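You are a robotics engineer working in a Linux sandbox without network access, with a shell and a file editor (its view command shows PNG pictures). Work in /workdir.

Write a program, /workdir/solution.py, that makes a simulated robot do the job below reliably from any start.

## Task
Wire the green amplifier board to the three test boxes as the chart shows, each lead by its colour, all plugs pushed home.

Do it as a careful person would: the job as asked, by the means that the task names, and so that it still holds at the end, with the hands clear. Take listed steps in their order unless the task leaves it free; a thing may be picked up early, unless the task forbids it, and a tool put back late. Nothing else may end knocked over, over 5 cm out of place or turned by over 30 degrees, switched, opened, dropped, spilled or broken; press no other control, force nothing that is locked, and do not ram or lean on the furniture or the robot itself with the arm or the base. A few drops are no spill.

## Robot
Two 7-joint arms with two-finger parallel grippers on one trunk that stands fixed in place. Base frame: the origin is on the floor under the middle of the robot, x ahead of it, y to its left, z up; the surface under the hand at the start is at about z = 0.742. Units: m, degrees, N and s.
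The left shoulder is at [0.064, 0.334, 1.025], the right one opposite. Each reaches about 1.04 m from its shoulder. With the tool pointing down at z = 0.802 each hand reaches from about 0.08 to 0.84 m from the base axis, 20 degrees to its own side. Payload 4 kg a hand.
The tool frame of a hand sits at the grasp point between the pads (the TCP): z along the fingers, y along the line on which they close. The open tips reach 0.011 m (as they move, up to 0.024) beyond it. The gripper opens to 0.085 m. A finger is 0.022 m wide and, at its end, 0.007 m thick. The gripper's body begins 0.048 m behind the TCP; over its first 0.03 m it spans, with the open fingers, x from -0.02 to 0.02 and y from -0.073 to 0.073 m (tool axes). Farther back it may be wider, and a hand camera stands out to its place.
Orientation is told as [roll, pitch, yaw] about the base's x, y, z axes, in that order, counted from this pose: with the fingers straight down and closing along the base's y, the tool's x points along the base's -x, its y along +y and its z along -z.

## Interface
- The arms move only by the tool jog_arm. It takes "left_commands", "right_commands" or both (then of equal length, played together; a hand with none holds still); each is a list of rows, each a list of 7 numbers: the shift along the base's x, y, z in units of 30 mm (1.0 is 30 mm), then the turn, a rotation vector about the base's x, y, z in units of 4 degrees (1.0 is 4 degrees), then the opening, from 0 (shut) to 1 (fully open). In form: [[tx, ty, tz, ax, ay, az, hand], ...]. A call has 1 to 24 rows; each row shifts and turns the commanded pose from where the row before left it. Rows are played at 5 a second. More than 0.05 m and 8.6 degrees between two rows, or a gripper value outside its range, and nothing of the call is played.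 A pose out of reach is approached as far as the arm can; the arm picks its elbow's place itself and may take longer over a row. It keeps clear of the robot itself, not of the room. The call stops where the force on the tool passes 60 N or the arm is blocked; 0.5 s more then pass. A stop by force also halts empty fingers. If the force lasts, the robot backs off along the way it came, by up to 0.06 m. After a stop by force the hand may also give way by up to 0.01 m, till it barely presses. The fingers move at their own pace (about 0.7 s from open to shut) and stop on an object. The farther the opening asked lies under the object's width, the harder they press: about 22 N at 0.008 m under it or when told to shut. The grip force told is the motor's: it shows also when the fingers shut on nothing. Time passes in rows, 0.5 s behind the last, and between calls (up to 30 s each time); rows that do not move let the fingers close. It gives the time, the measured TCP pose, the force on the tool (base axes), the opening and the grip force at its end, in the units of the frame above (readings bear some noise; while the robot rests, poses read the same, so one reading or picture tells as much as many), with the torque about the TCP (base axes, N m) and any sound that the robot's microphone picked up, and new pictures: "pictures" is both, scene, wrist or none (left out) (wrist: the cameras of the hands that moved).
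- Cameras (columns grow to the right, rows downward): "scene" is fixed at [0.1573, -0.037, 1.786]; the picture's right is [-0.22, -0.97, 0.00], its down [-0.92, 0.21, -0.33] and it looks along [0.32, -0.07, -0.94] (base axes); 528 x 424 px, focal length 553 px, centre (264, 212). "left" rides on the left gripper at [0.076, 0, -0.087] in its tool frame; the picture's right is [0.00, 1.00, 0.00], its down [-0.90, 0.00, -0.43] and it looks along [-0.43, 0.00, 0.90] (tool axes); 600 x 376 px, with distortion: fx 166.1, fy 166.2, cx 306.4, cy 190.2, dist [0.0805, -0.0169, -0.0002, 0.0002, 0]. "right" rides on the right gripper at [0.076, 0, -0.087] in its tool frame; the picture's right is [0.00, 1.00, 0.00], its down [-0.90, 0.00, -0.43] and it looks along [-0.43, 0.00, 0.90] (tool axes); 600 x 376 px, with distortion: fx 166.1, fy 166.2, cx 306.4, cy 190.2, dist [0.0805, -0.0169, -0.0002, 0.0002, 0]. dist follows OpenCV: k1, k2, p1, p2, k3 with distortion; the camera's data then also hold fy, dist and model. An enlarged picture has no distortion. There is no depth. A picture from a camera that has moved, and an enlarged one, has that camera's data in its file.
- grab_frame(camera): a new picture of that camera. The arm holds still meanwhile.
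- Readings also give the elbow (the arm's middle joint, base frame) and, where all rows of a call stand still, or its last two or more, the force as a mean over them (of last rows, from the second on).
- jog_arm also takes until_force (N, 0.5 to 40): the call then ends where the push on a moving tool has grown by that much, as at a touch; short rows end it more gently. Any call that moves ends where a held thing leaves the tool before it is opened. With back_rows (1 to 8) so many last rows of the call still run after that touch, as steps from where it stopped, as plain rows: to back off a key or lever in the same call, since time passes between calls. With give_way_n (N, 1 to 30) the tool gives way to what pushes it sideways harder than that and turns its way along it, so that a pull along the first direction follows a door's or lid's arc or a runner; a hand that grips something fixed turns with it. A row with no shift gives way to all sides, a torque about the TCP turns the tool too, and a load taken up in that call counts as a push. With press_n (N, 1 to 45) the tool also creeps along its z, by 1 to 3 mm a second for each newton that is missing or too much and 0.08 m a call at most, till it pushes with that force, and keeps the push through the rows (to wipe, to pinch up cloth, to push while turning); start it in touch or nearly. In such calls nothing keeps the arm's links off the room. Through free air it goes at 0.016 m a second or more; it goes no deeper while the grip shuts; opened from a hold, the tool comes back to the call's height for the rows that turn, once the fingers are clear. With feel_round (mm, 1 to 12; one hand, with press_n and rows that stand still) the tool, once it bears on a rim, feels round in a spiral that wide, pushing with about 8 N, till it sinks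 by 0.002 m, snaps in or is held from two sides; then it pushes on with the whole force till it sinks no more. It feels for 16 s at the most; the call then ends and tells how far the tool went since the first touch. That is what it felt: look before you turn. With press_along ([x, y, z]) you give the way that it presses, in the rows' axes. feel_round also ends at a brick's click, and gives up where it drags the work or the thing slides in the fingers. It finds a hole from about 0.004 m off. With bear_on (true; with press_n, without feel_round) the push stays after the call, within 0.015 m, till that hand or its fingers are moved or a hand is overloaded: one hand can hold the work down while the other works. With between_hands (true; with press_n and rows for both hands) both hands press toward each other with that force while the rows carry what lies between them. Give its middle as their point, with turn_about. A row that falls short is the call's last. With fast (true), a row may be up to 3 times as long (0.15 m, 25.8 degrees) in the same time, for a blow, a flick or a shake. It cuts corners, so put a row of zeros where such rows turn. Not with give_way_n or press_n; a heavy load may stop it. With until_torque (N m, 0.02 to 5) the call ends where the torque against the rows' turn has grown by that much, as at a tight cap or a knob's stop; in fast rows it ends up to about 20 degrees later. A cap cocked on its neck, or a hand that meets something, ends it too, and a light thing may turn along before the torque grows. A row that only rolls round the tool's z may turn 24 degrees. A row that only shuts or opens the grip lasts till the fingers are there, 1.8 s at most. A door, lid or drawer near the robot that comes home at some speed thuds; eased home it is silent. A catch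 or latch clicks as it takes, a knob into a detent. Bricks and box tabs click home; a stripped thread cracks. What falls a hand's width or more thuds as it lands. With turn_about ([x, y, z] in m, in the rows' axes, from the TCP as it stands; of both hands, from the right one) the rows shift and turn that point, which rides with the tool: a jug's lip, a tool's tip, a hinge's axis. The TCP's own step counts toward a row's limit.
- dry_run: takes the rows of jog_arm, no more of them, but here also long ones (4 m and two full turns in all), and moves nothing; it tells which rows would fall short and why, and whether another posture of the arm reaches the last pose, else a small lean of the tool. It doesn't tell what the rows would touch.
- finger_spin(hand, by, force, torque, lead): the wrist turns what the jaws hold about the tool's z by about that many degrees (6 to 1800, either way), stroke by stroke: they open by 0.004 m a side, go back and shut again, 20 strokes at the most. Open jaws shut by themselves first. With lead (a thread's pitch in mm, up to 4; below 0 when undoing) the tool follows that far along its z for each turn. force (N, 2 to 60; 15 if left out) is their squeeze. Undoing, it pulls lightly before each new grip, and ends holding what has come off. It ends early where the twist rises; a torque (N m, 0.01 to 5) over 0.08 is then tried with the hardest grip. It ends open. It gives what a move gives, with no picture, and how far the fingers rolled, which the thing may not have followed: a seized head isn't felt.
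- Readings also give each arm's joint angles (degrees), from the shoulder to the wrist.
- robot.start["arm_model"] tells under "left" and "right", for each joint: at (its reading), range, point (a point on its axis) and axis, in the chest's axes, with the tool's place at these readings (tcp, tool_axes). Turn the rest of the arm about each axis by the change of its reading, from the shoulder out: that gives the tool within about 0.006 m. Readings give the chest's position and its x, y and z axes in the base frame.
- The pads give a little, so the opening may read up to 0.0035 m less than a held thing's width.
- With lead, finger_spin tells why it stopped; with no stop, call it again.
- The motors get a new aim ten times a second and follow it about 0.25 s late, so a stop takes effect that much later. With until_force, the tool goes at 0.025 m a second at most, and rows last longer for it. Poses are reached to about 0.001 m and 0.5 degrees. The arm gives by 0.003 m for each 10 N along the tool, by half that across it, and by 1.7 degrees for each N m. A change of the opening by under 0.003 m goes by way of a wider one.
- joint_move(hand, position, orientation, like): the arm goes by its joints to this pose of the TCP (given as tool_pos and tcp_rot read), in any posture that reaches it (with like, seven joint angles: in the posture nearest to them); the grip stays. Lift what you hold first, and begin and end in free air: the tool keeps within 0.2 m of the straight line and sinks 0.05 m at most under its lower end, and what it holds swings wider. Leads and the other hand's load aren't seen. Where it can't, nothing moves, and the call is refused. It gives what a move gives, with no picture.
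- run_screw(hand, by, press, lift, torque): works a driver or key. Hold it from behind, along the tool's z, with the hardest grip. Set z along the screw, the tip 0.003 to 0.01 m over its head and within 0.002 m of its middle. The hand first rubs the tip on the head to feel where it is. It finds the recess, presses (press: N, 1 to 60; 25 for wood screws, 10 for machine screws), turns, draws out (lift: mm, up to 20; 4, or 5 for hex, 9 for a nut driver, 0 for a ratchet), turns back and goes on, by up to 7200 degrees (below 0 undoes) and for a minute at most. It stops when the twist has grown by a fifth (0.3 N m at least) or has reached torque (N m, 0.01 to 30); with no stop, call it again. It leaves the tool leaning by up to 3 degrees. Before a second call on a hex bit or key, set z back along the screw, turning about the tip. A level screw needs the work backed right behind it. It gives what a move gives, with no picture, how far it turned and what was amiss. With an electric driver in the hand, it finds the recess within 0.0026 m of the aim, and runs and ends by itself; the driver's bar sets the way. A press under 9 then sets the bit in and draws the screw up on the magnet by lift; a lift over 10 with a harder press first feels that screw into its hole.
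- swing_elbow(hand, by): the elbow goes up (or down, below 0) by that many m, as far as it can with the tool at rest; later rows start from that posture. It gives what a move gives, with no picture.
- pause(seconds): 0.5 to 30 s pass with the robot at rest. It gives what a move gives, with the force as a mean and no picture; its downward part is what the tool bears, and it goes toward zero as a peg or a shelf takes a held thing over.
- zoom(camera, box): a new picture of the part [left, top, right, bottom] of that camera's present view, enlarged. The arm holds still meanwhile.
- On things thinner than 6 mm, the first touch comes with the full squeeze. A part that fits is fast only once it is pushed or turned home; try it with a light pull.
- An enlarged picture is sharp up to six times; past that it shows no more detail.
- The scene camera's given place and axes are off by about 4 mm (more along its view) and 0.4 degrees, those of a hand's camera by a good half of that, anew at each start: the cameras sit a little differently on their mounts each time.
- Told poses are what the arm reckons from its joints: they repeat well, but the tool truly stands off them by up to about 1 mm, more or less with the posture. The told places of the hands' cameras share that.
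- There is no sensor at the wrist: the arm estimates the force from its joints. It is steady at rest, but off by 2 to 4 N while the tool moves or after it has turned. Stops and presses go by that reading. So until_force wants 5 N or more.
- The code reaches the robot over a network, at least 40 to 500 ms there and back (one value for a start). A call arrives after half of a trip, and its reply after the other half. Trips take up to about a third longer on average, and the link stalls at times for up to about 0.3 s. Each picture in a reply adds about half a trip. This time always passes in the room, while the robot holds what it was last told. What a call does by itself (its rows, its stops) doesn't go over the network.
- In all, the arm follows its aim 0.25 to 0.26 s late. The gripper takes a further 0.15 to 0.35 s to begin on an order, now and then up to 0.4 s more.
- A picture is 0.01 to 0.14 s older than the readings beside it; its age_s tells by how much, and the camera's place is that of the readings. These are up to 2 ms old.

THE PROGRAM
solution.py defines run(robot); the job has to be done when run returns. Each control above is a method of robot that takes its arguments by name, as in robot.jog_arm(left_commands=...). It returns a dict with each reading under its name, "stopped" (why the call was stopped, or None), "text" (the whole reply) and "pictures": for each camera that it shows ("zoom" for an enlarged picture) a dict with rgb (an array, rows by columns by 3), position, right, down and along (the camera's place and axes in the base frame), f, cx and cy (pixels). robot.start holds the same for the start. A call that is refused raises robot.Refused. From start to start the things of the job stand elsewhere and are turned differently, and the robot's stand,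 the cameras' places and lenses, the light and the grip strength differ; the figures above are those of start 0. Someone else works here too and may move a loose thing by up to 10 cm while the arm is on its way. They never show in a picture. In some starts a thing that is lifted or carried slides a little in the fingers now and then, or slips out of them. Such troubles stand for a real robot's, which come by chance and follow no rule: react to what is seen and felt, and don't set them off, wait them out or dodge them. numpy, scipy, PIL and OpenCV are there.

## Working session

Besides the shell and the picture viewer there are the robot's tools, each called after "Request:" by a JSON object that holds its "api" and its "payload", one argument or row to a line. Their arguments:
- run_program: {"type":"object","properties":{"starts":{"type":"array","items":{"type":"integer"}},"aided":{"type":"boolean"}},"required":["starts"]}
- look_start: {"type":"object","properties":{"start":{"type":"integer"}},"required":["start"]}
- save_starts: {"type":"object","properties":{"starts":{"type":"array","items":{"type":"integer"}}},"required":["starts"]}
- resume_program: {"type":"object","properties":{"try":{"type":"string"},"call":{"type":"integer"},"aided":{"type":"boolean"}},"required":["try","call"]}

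Start 0 reads:
clock: 0.0
left_tool_pos: [0.3763, 0.0023, 1.0317]
left_tcp_rot: [0.0, 0.0, 0.1]
left_contact_force: [0.0, 0.0, 0.0]
left_wrist_torque: [0.0, 0.0, 0.0]
left_finger_gap: 0.0851
left_grasp_force: 0.1
left_joint angles: [41.1, 21.3, -7.0, 82.8, 2.6, 76.0, 131.7]
left_elbow: [0.178, 0.2338, 1.417]
right_tool_pos: [0.4023, -0.4874, 1.0091]
right_tcp_rot: [0.1, 0.1, 0.1]
right_contact_force: [0.0, 0.0, 0.0]
right_wrist_torque: [0.0, 0.0, 0.0]
right_finger_gap: 0.0851
right_grasp_force: 0.0
right_joint angles: [1.9, 12.5, 33.2, 101.2, -7.4, 68.6, -146.6]
right_elbow: [0.1549, -0.3331, 1.4349]
chest position: [-0.0, -0.0, 1.0248]
chest axes: [[1.0, 0.0004, 0.0], [-0.0004, 1.0, 0.0], [0.0, 0.0, 1.0]]
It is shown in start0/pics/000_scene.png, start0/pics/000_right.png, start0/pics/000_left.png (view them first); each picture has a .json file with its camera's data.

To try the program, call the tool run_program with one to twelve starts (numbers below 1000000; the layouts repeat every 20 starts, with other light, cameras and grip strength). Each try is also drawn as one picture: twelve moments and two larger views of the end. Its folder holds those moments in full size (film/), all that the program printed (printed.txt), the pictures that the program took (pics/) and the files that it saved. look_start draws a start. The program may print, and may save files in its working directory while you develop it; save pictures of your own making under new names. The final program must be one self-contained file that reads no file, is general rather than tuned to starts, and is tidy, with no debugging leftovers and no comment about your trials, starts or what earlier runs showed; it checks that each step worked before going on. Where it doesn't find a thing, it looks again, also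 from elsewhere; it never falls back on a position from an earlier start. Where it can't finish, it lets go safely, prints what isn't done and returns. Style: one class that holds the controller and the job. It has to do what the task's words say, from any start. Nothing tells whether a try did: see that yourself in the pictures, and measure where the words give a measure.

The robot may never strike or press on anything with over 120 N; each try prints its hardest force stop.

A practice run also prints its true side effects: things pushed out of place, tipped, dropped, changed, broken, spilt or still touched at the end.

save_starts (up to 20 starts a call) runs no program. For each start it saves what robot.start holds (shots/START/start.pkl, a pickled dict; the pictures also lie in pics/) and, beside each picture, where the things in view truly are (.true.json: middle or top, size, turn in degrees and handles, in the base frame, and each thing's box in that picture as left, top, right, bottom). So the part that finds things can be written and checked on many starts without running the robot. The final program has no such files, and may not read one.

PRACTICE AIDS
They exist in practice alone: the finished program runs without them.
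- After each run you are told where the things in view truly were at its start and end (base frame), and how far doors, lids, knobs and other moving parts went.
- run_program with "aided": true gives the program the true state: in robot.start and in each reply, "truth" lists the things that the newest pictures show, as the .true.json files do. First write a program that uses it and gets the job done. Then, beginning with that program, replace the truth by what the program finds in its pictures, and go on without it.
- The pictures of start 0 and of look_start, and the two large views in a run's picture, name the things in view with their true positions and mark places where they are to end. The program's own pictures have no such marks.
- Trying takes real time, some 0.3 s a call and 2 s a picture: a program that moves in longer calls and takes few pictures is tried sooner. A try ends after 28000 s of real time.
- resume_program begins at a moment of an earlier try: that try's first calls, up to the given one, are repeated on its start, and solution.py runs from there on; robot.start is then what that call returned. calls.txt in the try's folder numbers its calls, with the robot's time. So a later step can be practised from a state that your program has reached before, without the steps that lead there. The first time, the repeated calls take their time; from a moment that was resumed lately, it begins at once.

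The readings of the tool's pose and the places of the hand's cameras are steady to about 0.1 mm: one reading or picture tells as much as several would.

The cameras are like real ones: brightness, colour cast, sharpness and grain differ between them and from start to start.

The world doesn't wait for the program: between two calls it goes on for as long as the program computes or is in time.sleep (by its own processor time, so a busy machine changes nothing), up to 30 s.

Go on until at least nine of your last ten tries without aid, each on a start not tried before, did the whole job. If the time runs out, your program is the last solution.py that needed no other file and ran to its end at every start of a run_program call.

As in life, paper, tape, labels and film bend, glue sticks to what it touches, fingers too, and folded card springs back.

```bash
cd /workdir; ls -laR . | head -50; cat start0/pics/*.json; nproc; python3 -V; pip list 2>/dev/null
```

```text
.:
total 16
drwxr-xr-x  4 agent agent 4096 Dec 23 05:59 .
drwxr-xr-x 22 root  root  4096 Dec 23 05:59 ..
drwxr-xr-x  2 agent agent 4096 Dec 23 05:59 pics
drwxr-xr-x  3 agent agent 4096 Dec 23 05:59 start0

./pics:
total 8
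drwxr-xr-x 2 agent agent 4096 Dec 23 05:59 .
drwxr-xr-x 4 agent agent 4096 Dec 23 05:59 ..

./start0:
total 12
drwxr-xr-x 3 agent agent 4096 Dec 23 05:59 .
drwxr-xr-x 4 agent agent 4096 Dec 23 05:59 ..
drwxr-xr-x 2 agent agent 4096 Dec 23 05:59 pics

./start0/pics:
total 932
drwxr-xr-x 2 agent agent   4096 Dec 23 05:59 .
drwxr-xr-x 3 agent agent   4096 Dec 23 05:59 ..
-rw-r--r-- 1 agent agent    274 Jan  1  1970 000_left.json
-rw-r--r-- 1 agent agent 305529 Jan  1  1970 000_left.png
-rw-r--r-- 1 agent agent    274 Jan  1  1970 000_right.json
-rw-r--r-- 1 agent agent 278412 Jan  1  1970 000_right.png
-rw-r--r-- 1 agent agent    198 Jan  1  1970 000_scene.json
-rw-r--r-- 1 agent agent 345301 Jan  1  1970 000_scene.png
{"position": [0.2998, 0.0021, 1.1184], "right": [-0.0016, 1.0, 0.0014], "down": [0.9032, 0.0009, 0.4292], "along": [0.4292, 0.0018, -0.9032], "f": 166.1, "cx": 306.4, "cy": 190.2, "fy": 166.2, "dist": [0.0805, -0.0169, -0.0002, 0.0002, 0], "model": "radial", "age_s": 0.085}{"position": [0.327, -0.4878, 1.0961], "right": [-0.0015, 1.0, 0.0023], "down": [0.9039, 0.0004, 0.4277], "along": [0.4277, 0.0026, -0.9039], "f": 166.1, "cx": 306.4, "cy": 190.2, "fy": 166.2, "dist": [0.0805, -0.0169, -0.0002, 0.0002, 0], "model": "radial", "age_s": 0.084}{"position": [0.1573, -0.037, 1.786], "right": [-0.2235, -0.9747, 0.0], "down": [-0.9195, 0.2109, -0.3319], "along": [0.3235, -0.0742, -0.9433], "f": 552.9, "cx": 264.0, "cy": 212.0, "age_s": 0.076}2
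Python 3.13.15
```

View /workdir/start0/pics/000_scene.png

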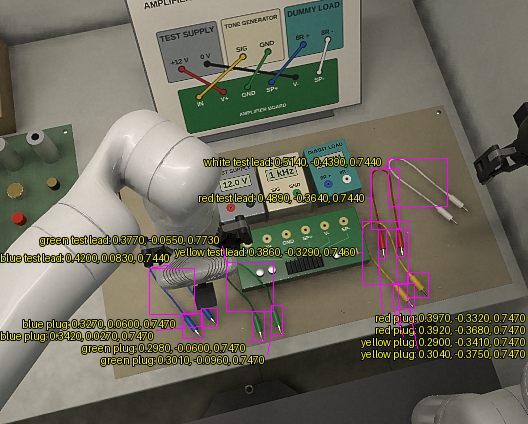

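View /workdir/start0/pics/000_left.png

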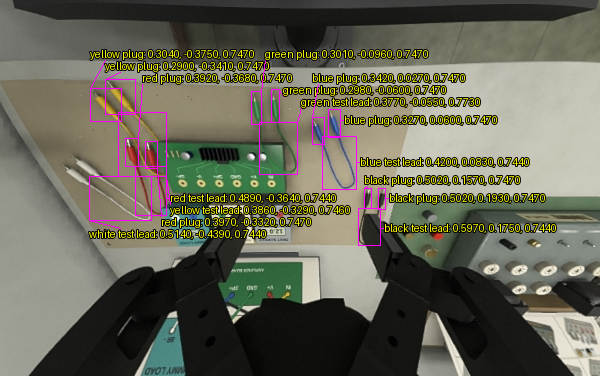

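View /workdir/start0/pics/000_right.png

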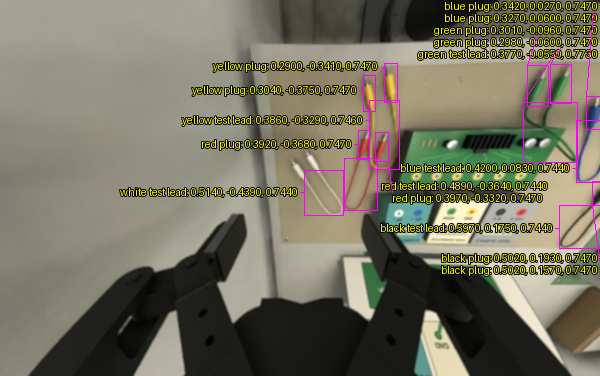

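Request:
{"api": "save_starts", "payload": {
  "starts": [0,1,2,3,4,5,6,7,8,9,10,11,12,13,14,15,16,17,18,19]
}}

```text
shots/0: start.pkl, pics/000_scene.true.json, pics/000_right.true.json, pics/000_left.true.json
shots/1: start.pkl, pics/000_scene.true.json, pics/000_right.true.json, pics/000_left.true.json
shots/2: start.pkl, pics/000_scene.true.json, pics/000_right.true.json, pics/000_left.true.json
shots/3: start.pkl, pics/000_scene.true.json, pics/000_right.true.json, pics/000_left.true.json
shots/4: start.pkl, pics/000_scene.true.json, pics/000_right.true.json, pics/000_left.true.json
shots/5: start.pkl, pics/000_scene.true.json, pics/000_right.true.json, pics/000_left.true.json
shots/6: start.pkl, pics/000_scene.true.json, pics/000_right.true.json, pics/000_left.true.json
shots/7: start.pkl, pics/000_scene.true.json, pics/000_right.true.json, pics/000_left.true.json
shots/8: start.pkl, pics/000_scene.true.json, pics/000_right.true.json, pics/000_left.true.json
shots/9: start.pkl, pics/000_scene.true.json, pics/000_right.true.json, pics/000_left.true.json
shots/10: start.pkl, pics/000_scene.true.json, pics/000_right.true.json, pics/000_left.true.json
shots/11: start.pkl, pics/000_scene.true.json, pics/000_right.true.json, pics/000_left.true.json
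shots/12: start.pkl, pics/000_scene.true.json, pics/000_right.true.json, pics/000_left.true.json
shots/13: start.pkl, pics/000_scene.true.json, pics/000_right.true.json, pics/000_left.true.json
shots/14: start.pkl, pics/000_scene.true.json, pics/000_right.true.json, pics/000_left.true.json
shots/15: start.pkl, pics/000_scene.true.json, pics/000_right.true.json, pics/000_left.true.json
shots/16: start.pkl, pics/000_scene.true.json, pics/000_right.true.json, pics/000_left.true.json
shots/17: start.pkl, pics/000_scene.true.json, pics/000_right.true.json, pics/000_left.true.json
shots/18: start.pkl, pics/000_scene.true.json, pics/000_right.true.json, pics/000_left.true.json
shots/19: start.pkl, pics/000_scene.true.json, pics/000_right.true.json, pics/000_left.true.json
```

Request:
{"api": "look_start", "payload": {
  "start": 1
}}

```text
clock: 0.0
left_tool_pos: [0.3747, 0.0331, 1.0338]
left_tcp_rot: [0.0, 0.0, 0.0]
left_contact_force: [0.0, 0.0, 0.0]
left_wrist_torque: [0.0, 0.0, 0.0]
left_finger_gap: 0.0851
left_grasp_force: 0.1
left_joint angles: [26.7, 19.7, -23.2, 86.6, 7.9, 75.4, 129.3]
left_elbow: [0.1872, 0.273, 1.4219]
right_tool_pos: [0.4409, -0.318, 1.1016]
right_tcp_rot: [-0.1, -0.2, 0.1]
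right_contact_force: [0.0, 0.0, 0.0]
right_wrist_torque: [0.0, 0.0, 0.0]
right_finger_gap: 0.0851
right_grasp_force: 0.0
right_joint angles: [-45.4, 19.3, -65.9, 84.7, 17.7, 87.2, 160.0]
right_elbow: [0.1471, -0.4319, 1.4239]
chest position: [0.0, 0.0, 1.0248]
chest axes: [[1.0, 0.0, 0.0], [0.0, 1.0, 0.0], [0.0, 0.0, 1.0]]
pictures: runs/002_start1/pics/000_scene.png, runs/002_start1/pics/000_right.png, runs/002_start1/pics/000_left.png
```

```bash
cd /workdir; ls -R shots/0 runs; cat shots/0/pics/000_scene.true.json; echo; cat shots/0/pics/000_left.true.json; python3 -c "
import pickle
d=pickle.load(open('shots/0/start.pkl','rb'))
for k,v in d.items():
    if k!='pictures': print(k,v)
print({k:{kk:(vv if kk!='rgb' else vv.shape) for kk,vv in v.items()} for k,v in d['pictures'].items()})
"; python3 -c "import numpy,scipy,cv2,PIL;print(numpy.__version__,scipy.__version__,cv2.__version__,PIL.__version__)"; python3 -c "import matplotlib"; fc-list | head; which gcc
```

```text
runs:
002_start1

runs/002_start1:
pics

runs/002_start1/pics:
000_left.json
000_left.png
000_right.json
000_right.png
000_scene.json
000_scene.png

shots/0:
pics
start.pkl

shots/0/pics:
000_left.json
000_left.png
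000_left.true.json
000_right.json
000_right.png
000_right.true.json
000_scene.json
000_scene.png
000_scene.true.json
{"time_s": 0.0, "things": [{"name": "red test lead", "centre": [0.489, -0.364, 0.744], "corners": [[0.418, -0.372, 0.747], [0.543, -0.388, 0.743], [0.549, -0.362, 0.743], [0.424, -0.336, 0.747]], "top_z": 0.747, "box": [371, 169, 399, 229]}, {"name": "red plug", "centre": [0.397, -0.332, 0.747], "size": [0.012, 0.012, 0.057], "yaw": 81.0, "tilt": 90, "foot_top_z": [0.741, 0.754], "box": [378, 229, 386, 258]}, {"name": "red plug", "centre": [0.392, -0.368, 0.747], "size": [0.012, 0.012, 0.057], "yaw": 81.0, "tilt": 90, "foot_top_z": [0.741, 0.754], "box": [396, 228, 404, 256]}, {"name": "black test lead", "centre": [0.597, 0.175, 0.744], "corners": [[0.529, 0.193, 0.747], [0.528, 0.157, 0.747], [0.65, 0.162, 0.743], [0.653, 0.188, 0.743]], "top_z": 0.747}, {"name": "black plug", "centre": [0.502, 0.193, 0.747], "size": [0.012, 0.012, 0.057], "yaw": 89.0, "tilt": 90, "foot_top_z": [0.741, 0.754]}, {"name": "black plug", "centre": [0.502, 0.157, 0.747], "size": [0.012, 0.012, 0.057], "yaw": 89.0, "tilt": 90, "foot_top_z": [0.741, 0.754]}, {"name": "yellow test lead", "centre": [0.386, -0.329, 0.746], "corners": [[0.314, -0.331, 0.747], [0.328, -0.364, 0.747], [0.439, -0.338, 0.75], [0.436, -0.305, 0.746]], "top_z": 0.75, "box": [362, 221, 408, 284]}, {"name": "yellow plug", "centre": [0.29, -0.341, 0.747], "size": [0.012, 0.012, 0.057], "yaw": 113.0, "tilt": 90, "foot_top_z": [0.741, 0.754], "box": [393, 283, 414, 308]}, {"name": "yellow plug", "centre": [0.304, -0.375, 0.747], "size": [0.012, 0.012, 0.057], "yaw": 113.0, "tilt": 90, "foot_top_z": [0.741, 0.754], "box": [407, 272, 428, 297]}, {"name": "green test lead", "centre": [0.377, -0.055, 0.773], "corners":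 [[0.324, -0.058, 0.747], [0.327, -0.094, 0.747], [0.414, -0.035, 0.804], [0.41, -0.02, 0.778]], "top_z": 0.81, "box": [226, 262, 273, 311]}, {"name": "green plug", "centre": [0.298, -0.06, 0.747], "size": [0.012, 0.012, 0.057], "yaw": 95.0, "tilt": 90, "foot_top_z": [0.74, 0.755], "box": [252, 311, 264, 341]}, {"name": "green plug", "centre": [0.301, -0.096, 0.747], "size": [0.012, 0.012, 0.057], "yaw": 95.0, "tilt": 90, "foot_top_z": [0.74, 0.755], "box": [271, 305, 282, 335]}, {"name": "blue test lead", "centre": [0.42, 0.083, 0.744], "corners": [[0.351, 0.071, 0.747], [0.366, 0.038, 0.747], [0.475, 0.095, 0.743], [0.465, 0.119, 0.743]], "top_z": 0.747, "box": [149, 268, 194, 314]}, {"name": "blue plug", "centre": [0.327, 0.06, 0.747], "size": [0.012, 0.012, 0.057], "yaw": 115.0, "tilt": 90, "foot_top_z": [0.741, 0.754], "box": [182, 313, 202, 338]}, {"name": "blue plug", "centre": [0.342, 0.027, 0.747], "size": [0.012, 0.012, 0.057], "yaw": 115.0, "tilt": 90, "foot_top_z": [0.741, 0.754], "box": [201, 308, 217, 326]}, {"name": "white test lead", "centre": [0.514, -0.439, 0.744], "corners": [[0.447, -0.46, 0.747], [0.466, -0.491, 0.747], [0.566, -0.421, 0.743], [0.554, -0.397, 0.743]], "top_z": 0.747, "box": [388, 158, 447, 206]}]}
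{"time_s": 0.0, "things": [{"name": "red test lead", "centre": [0.489, -0.364, 0.744], "corners": [[0.418, -0.372, 0.747], [0.543, -0.388, 0.743], [0.549, -0.362, 0.743], [0.424, -0.336, 0.747]], "top_z": 0.747, "box": [135, 166, 166, 215]}, {"name": "red plug", "centre": [0.397, -0.332, 0.747], "size": [0.012, 0.012, 0.057], "yaw": 81.0, "tilt": 90, "foot_top_z": [0.741, 0.754], "box": [145, 141, 157, 168]}, {"name": "red plug", "centre": [0.392, -0.368, 0.747], "size": [0.012, 0.012, 0.057], "yaw": 81.0, "tilt": 90, "foot_top_z": [0.741, 0.754], "box": [125, 138, 138, 166]}, {"name": "black test lead", "centre": [0.597, 0.175, 0.744], "corners": [[0.529, 0.193, 0.747], [0.528, 0.157, 0.747], [0.65, 0.162, 0.743], [0.653, 0.188, 0.743]], "top_z": 0.747, "box": [358, 208, 380, 245]}, {"name": "black plug", "centre": [0.502, 0.193, 0.747], "size": [0.012, 0.012, 0.057], "yaw": 89.0, "tilt": 90, "foot_top_z": [0.741, 0.754], "box": [378, 188, 385, 209]}, {"name": "black plug", "centre": [0.502, 0.157, 0.747], "size": [0.012, 0.012, 0.057], "yaw": 89.0, "tilt": 90, "foot_top_z": [0.741, 0.754], "box": [364, 188, 371, 208]}, {"name": "yellow test lead", "centre": [0.386, -0.329, 0.746], "corners": [[0.314, -0.331, 0.747], [0.328, -0.364, 0.747], [0.439, -0.338, 0.75], [0.436, -0.305, 0.746]], "top_z": 0.75, "box": [118, 112, 166, 176]}, {"name": "yellow plug", "centre": [0.29, -0.341, 0.747], "size": [0.012, 0.012, 0.057], "yaw": 113.0, "tilt": 90, "foot_top_z": [0.741, 0.754], "box": [105, 79, 135, 114]}, {"name": "yellow plug", "centre": [0.304, -0.375, 0.747], "size": [0.012, 0.012, 0.057], "yaw": 113.0, "tilt": 90, "foot_top_z": [0.741, 0.754], "box": [90, 88, 121, 121]}, {"name": "green test lead", "centre": [0.377, -0.055, 0.773], "corners": [[0.324, -0.058, 0.747], [0.327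, -0.094, 0.747], [0.414, -0.035, 0.804], [0.41, -0.02, 0.778]], "top_z": 0.81, "box": [259, 122, 297, 174]}, {"name": "green plug", "centre": [0.298, -0.06, 0.747], "size": [0.012, 0.012, 0.057], "yaw": 95.0, "tilt": 90, "foot_top_z": [0.74, 0.755], "box": [271, 89, 279, 122]}, {"name": "green plug", "centre": [0.301, -0.096, 0.747], "size": [0.012, 0.012, 0.057], "yaw": 95.0, "tilt": 90, "foot_top_z": [0.74, 0.755], "box": [251, 91, 261, 124]}, {"name": "blue test lead", "centre": [0.42, 0.083, 0.744], "corners": [[0.351, 0.071, 0.747], [0.366, 0.038, 0.747], [0.475, 0.095, 0.743], [0.465, 0.119, 0.743]], "top_z": 0.747, "box": [322, 136, 356, 189]}, {"name": "blue plug", "centre": [0.327, 0.06, 0.747], "size": [0.012, 0.012, 0.057], "yaw": 115.0, "tilt": 90, "foot_top_z": [0.741, 0.754], "box": [328, 109, 340, 137]}, {"name": "blue plug", "centre": [0.342, 0.027, 0.747], "size": [0.012, 0.012, 0.057], "yaw": 115.0, "tilt": 90, "foot_top_z": [0.741, 0.754], "box": [312, 117, 324, 144]}, {"name": "white test lead", "centre": [0.514, -0.439, 0.744], "corners": [[0.447, -0.46, 0.747], [0.466, -0.491, 0.747], [0.566, -0.421, 0.743], [0.554, -0.397, 0.743]], "top_z": 0.747, "box": [89, 176, 151, 220]}]}stopped None
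text clock: 0.0
left_tool_pos: [0.3763, 0.0023, 1.0317]
left_tcp_rot: [0.0, 0.0, 0.1]
left_contact_force: [0.0, 0.0, 0.0]
left_wrist_torque: [0.0, 0.0, 0.0]
left_finger_gap: 0.0851
left_grasp_force: 0.1
left_joint angles: [41.1, 21.3, -7.0, 82.8, 2.6, 76.0, 131.7]
left_elbow: [0.178, 0.2338, 1.417]
right_tool_pos: [0.4023, -0.4874, 1.0091]
right_tcp_rot: [0.1, 0.1, 0.1]
right_contact_force: [0.0, 0.0, 0.0]
right_wrist_torque: [0.0, 0.0, 0.0]
right_finger_gap: 0.0851
right_grasp_force: 0.0
right_joint angles: [1.9, 12.5, 33.2, 101.2, -7.4, 68.6, -146.6]
right_elbow: [0.1549, -0.3331, 1.4349]
chest position: [-0.0, -0.0, 1.0248]
chest axes: [[1.0, 0.0004, 0.0], [-0.0004, 1.0, 0.0], [0.0, 0.0, 1.0]]
clock 0.0
left_tool_pos [0.3763, 0.0023, 1.0317]
left_tcp_rot [0.0, 0.0, 0.1]
left_contact_force [0.0, 0.0, 0.0]
left_wrist_torque [0.0, 0.0, 0.0]
left_finger_gap 0.0851
left_grasp_force 0.1
left_joint angles [41.1, 21.3, -7.0, 82.8, 2.6, 76.0, 131.7]
left_elbow [0.178, 0.2338, 1.417]
right_tool_pos [0.4023, -0.4874, 1.0091]
right_tcp_rot [0.1, 0.1, 0.1]
right_contact_force [0.0, 0.0, 0.0]
right_wrist_torque [0.0, 0.0, 0.0]
right_finger_gap 0.0851
right_grasp_force 0.0
right_joint angles [1.9, 12.5, 33.2, 101.2, -7.4, 68.6, -146.6]
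right_elbow [0.1549, -0.3331, 1.4349]
chest position [-0.0, -0.0, 1.0248]
chest axes [[1.0, 0.0004, 0.0], [-0.0004, 1.0, 0.0], [0.0, 0.0, 1.0]]
arm_model {'left': {'at': [41.14, 21.33, -6.96, 82.84, 2.63, 76.01, 131.66], 'range': [[-175.0, 175.0], [-126.0, 126.0], [-175.0, 175.0], [2.0, 145.0], [-175.0, 175.0], [-117.0, 117.0], [-175.0, 175.0]], 'point': [[0.06, 0.33, -0.1284], [0.0635, 0.334, 0.0], [0.1254, 0.2885, 0.196], [0.1783, 0.2339, 0.3922], [0.3082, 0.0787, 0.342], [0.3765, 0.0019, 0.3164], [0.3764, 0.0019, 0.1489]], 'axis': [[0.0, 0.0, -1.0], [0.6578, 0.7532, 0.0], [0.274, -0.2393, 0.9315], [0.738, 0.6734, -0.0441], [0.646, -0.7239, -0.2422], [0.7462, 0.6657, 0.0005], [0.0001, 0.0007, -1.0]], 'slides': [False, False, False, False, False, False, False], 'tcp': [0.3764, 0.002, 0.0069], 'tool_axes': [[-1.0, -0.0014, -0.0001], [-0.0014, 1.0, 0.0007], [0.0001, 0.0007, -1.0]]}, 'right': {'at': [1.93, 12.55, 33.18, 101.15, -7.37, 68.6, -146.6], 'range': [[-175.0, 175.0], [-126.0, 126.0], [-175.0, 175.0], [2.0, 145.0], [-175.0, 175.0], [-117.0, 117.0], [-175.0, 175.0]], 'point': [[0.06, -0.33, -0.1284], [0.0602, -0.3354, 0.0], [0.1061, -0.3402, 0.2054], [0.155, -0.3332, 0.41], [0.3202, -0.4343, 0.3327], [0.4026, -0.4883, 0.2938], [0.4024, -0.4878, 0.1263]], 'axis': [[0.0, 0.0, 1.0], [-0.0337, 0.9994, 0.0], [-0.2171, -0.0073, -0.9761], [0.5057, 0.8545, -0.1189], [-0.7772, 0.511, 0.3671], [0.5496, 0.8354, 0.0005], [0.0018, -0.0018, 1.0]], 'slides': [False, False, False, False, False, False, False], 'tcp': [0.4022, -0.4876, -0.0157], 'tool_axes': [[-1.0, -0.0011, 0.0018], [-0.0011, 1.0, 0.0018], [-0.0018, 0.0018, -1.0]]}}
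{'scene': {'position': array([ 0.1573, -0.037 ,  1.786 ]), 'right': array([-0.2235, -0.9747,  0.    ]), 'down': array([-0.9195,  0.2109, -0.3319]), 'along': array([ 0.3235, -0.0742, -0.9433]), 'f': 552.9, 'cx': 264.0, 'cy': 212.0, 'age_s': 0.076, 'rgb': (424, 528, 3)}, 'right': {'position': array([ 0.327 , -0.4878,  1.0961]), 'right': array([-0.0015,  1.    ,  0.0023]), 'down': array([9.039e-01, 4.000e-04, 4.277e-01]), 'along': array([ 0.4277,  0.0026, -0.9039]), 'f': 166.1, 'cx': 306.4, 'cy': 190.2, 'fy': 166.2, 'dist': array([ 0.0805, -0.0169, -0.0002,  0.0002,  0.    ]), 'model': 'radial', 'age_s': 0.084, 'rgb': (376, 600, 3)}, 'left': {'position': array([0.2998, 0.0021, 1.1184]), 'right': array([-0.0016,  1.    ,  0.0014]), 'down': array([9.032e-01, 9.000e-04, 4.292e-01]), 'along': array([ 0.4292,  0.0018, -0.9032]), 'f': 166.1, 'cx': 306.4, 'cy': 190.2, 'fy': 166.2, 'dist': array([ 0.0805, -0.0169, -0.0002,  0.0002,  0.    ]), 'model': 'radial', 'age_s': 0.085, 'rgb': (376, 600, 3)}}
2.3.5 1.16.1 4.12.0 12.3.0Traceback (most recent call last):
  File "<string>", line 1, in <module>
    import matplotlib
ModuleNotFoundError: No module named 'matplotlib'
bash: fc-list: command not found
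which: no gcc in (/usr/local/sbin:/usr/local/bin:/usr/sbin:/usr/bin:/sbin:/bin)
```

```bash
cd /workdir; mkdir -p v; python3 -c "
import pickle,numpy as np,cv2
for g in range(4):
    ims=[]
    for s in range(g*6,min(20,g*6+6)):
        d=pickle.load(open(f'shots/{s}/start.pkl','rb'))
        im=d['pictures']['scene']['rgb'].copy(); cv2.putText(im,str(s),(5,20),0,0.7,(255,0,0),2)
        ims.append(im)
    while len(ims)<6: ims.append(ims[0]*0)
    cv2.imwrite(f'v/g{g}.png',np.vstack([np.hstack(ims[:3]),np.hstack(ims[3:])])[...,::-1])
"
```

```text
(no output)
```

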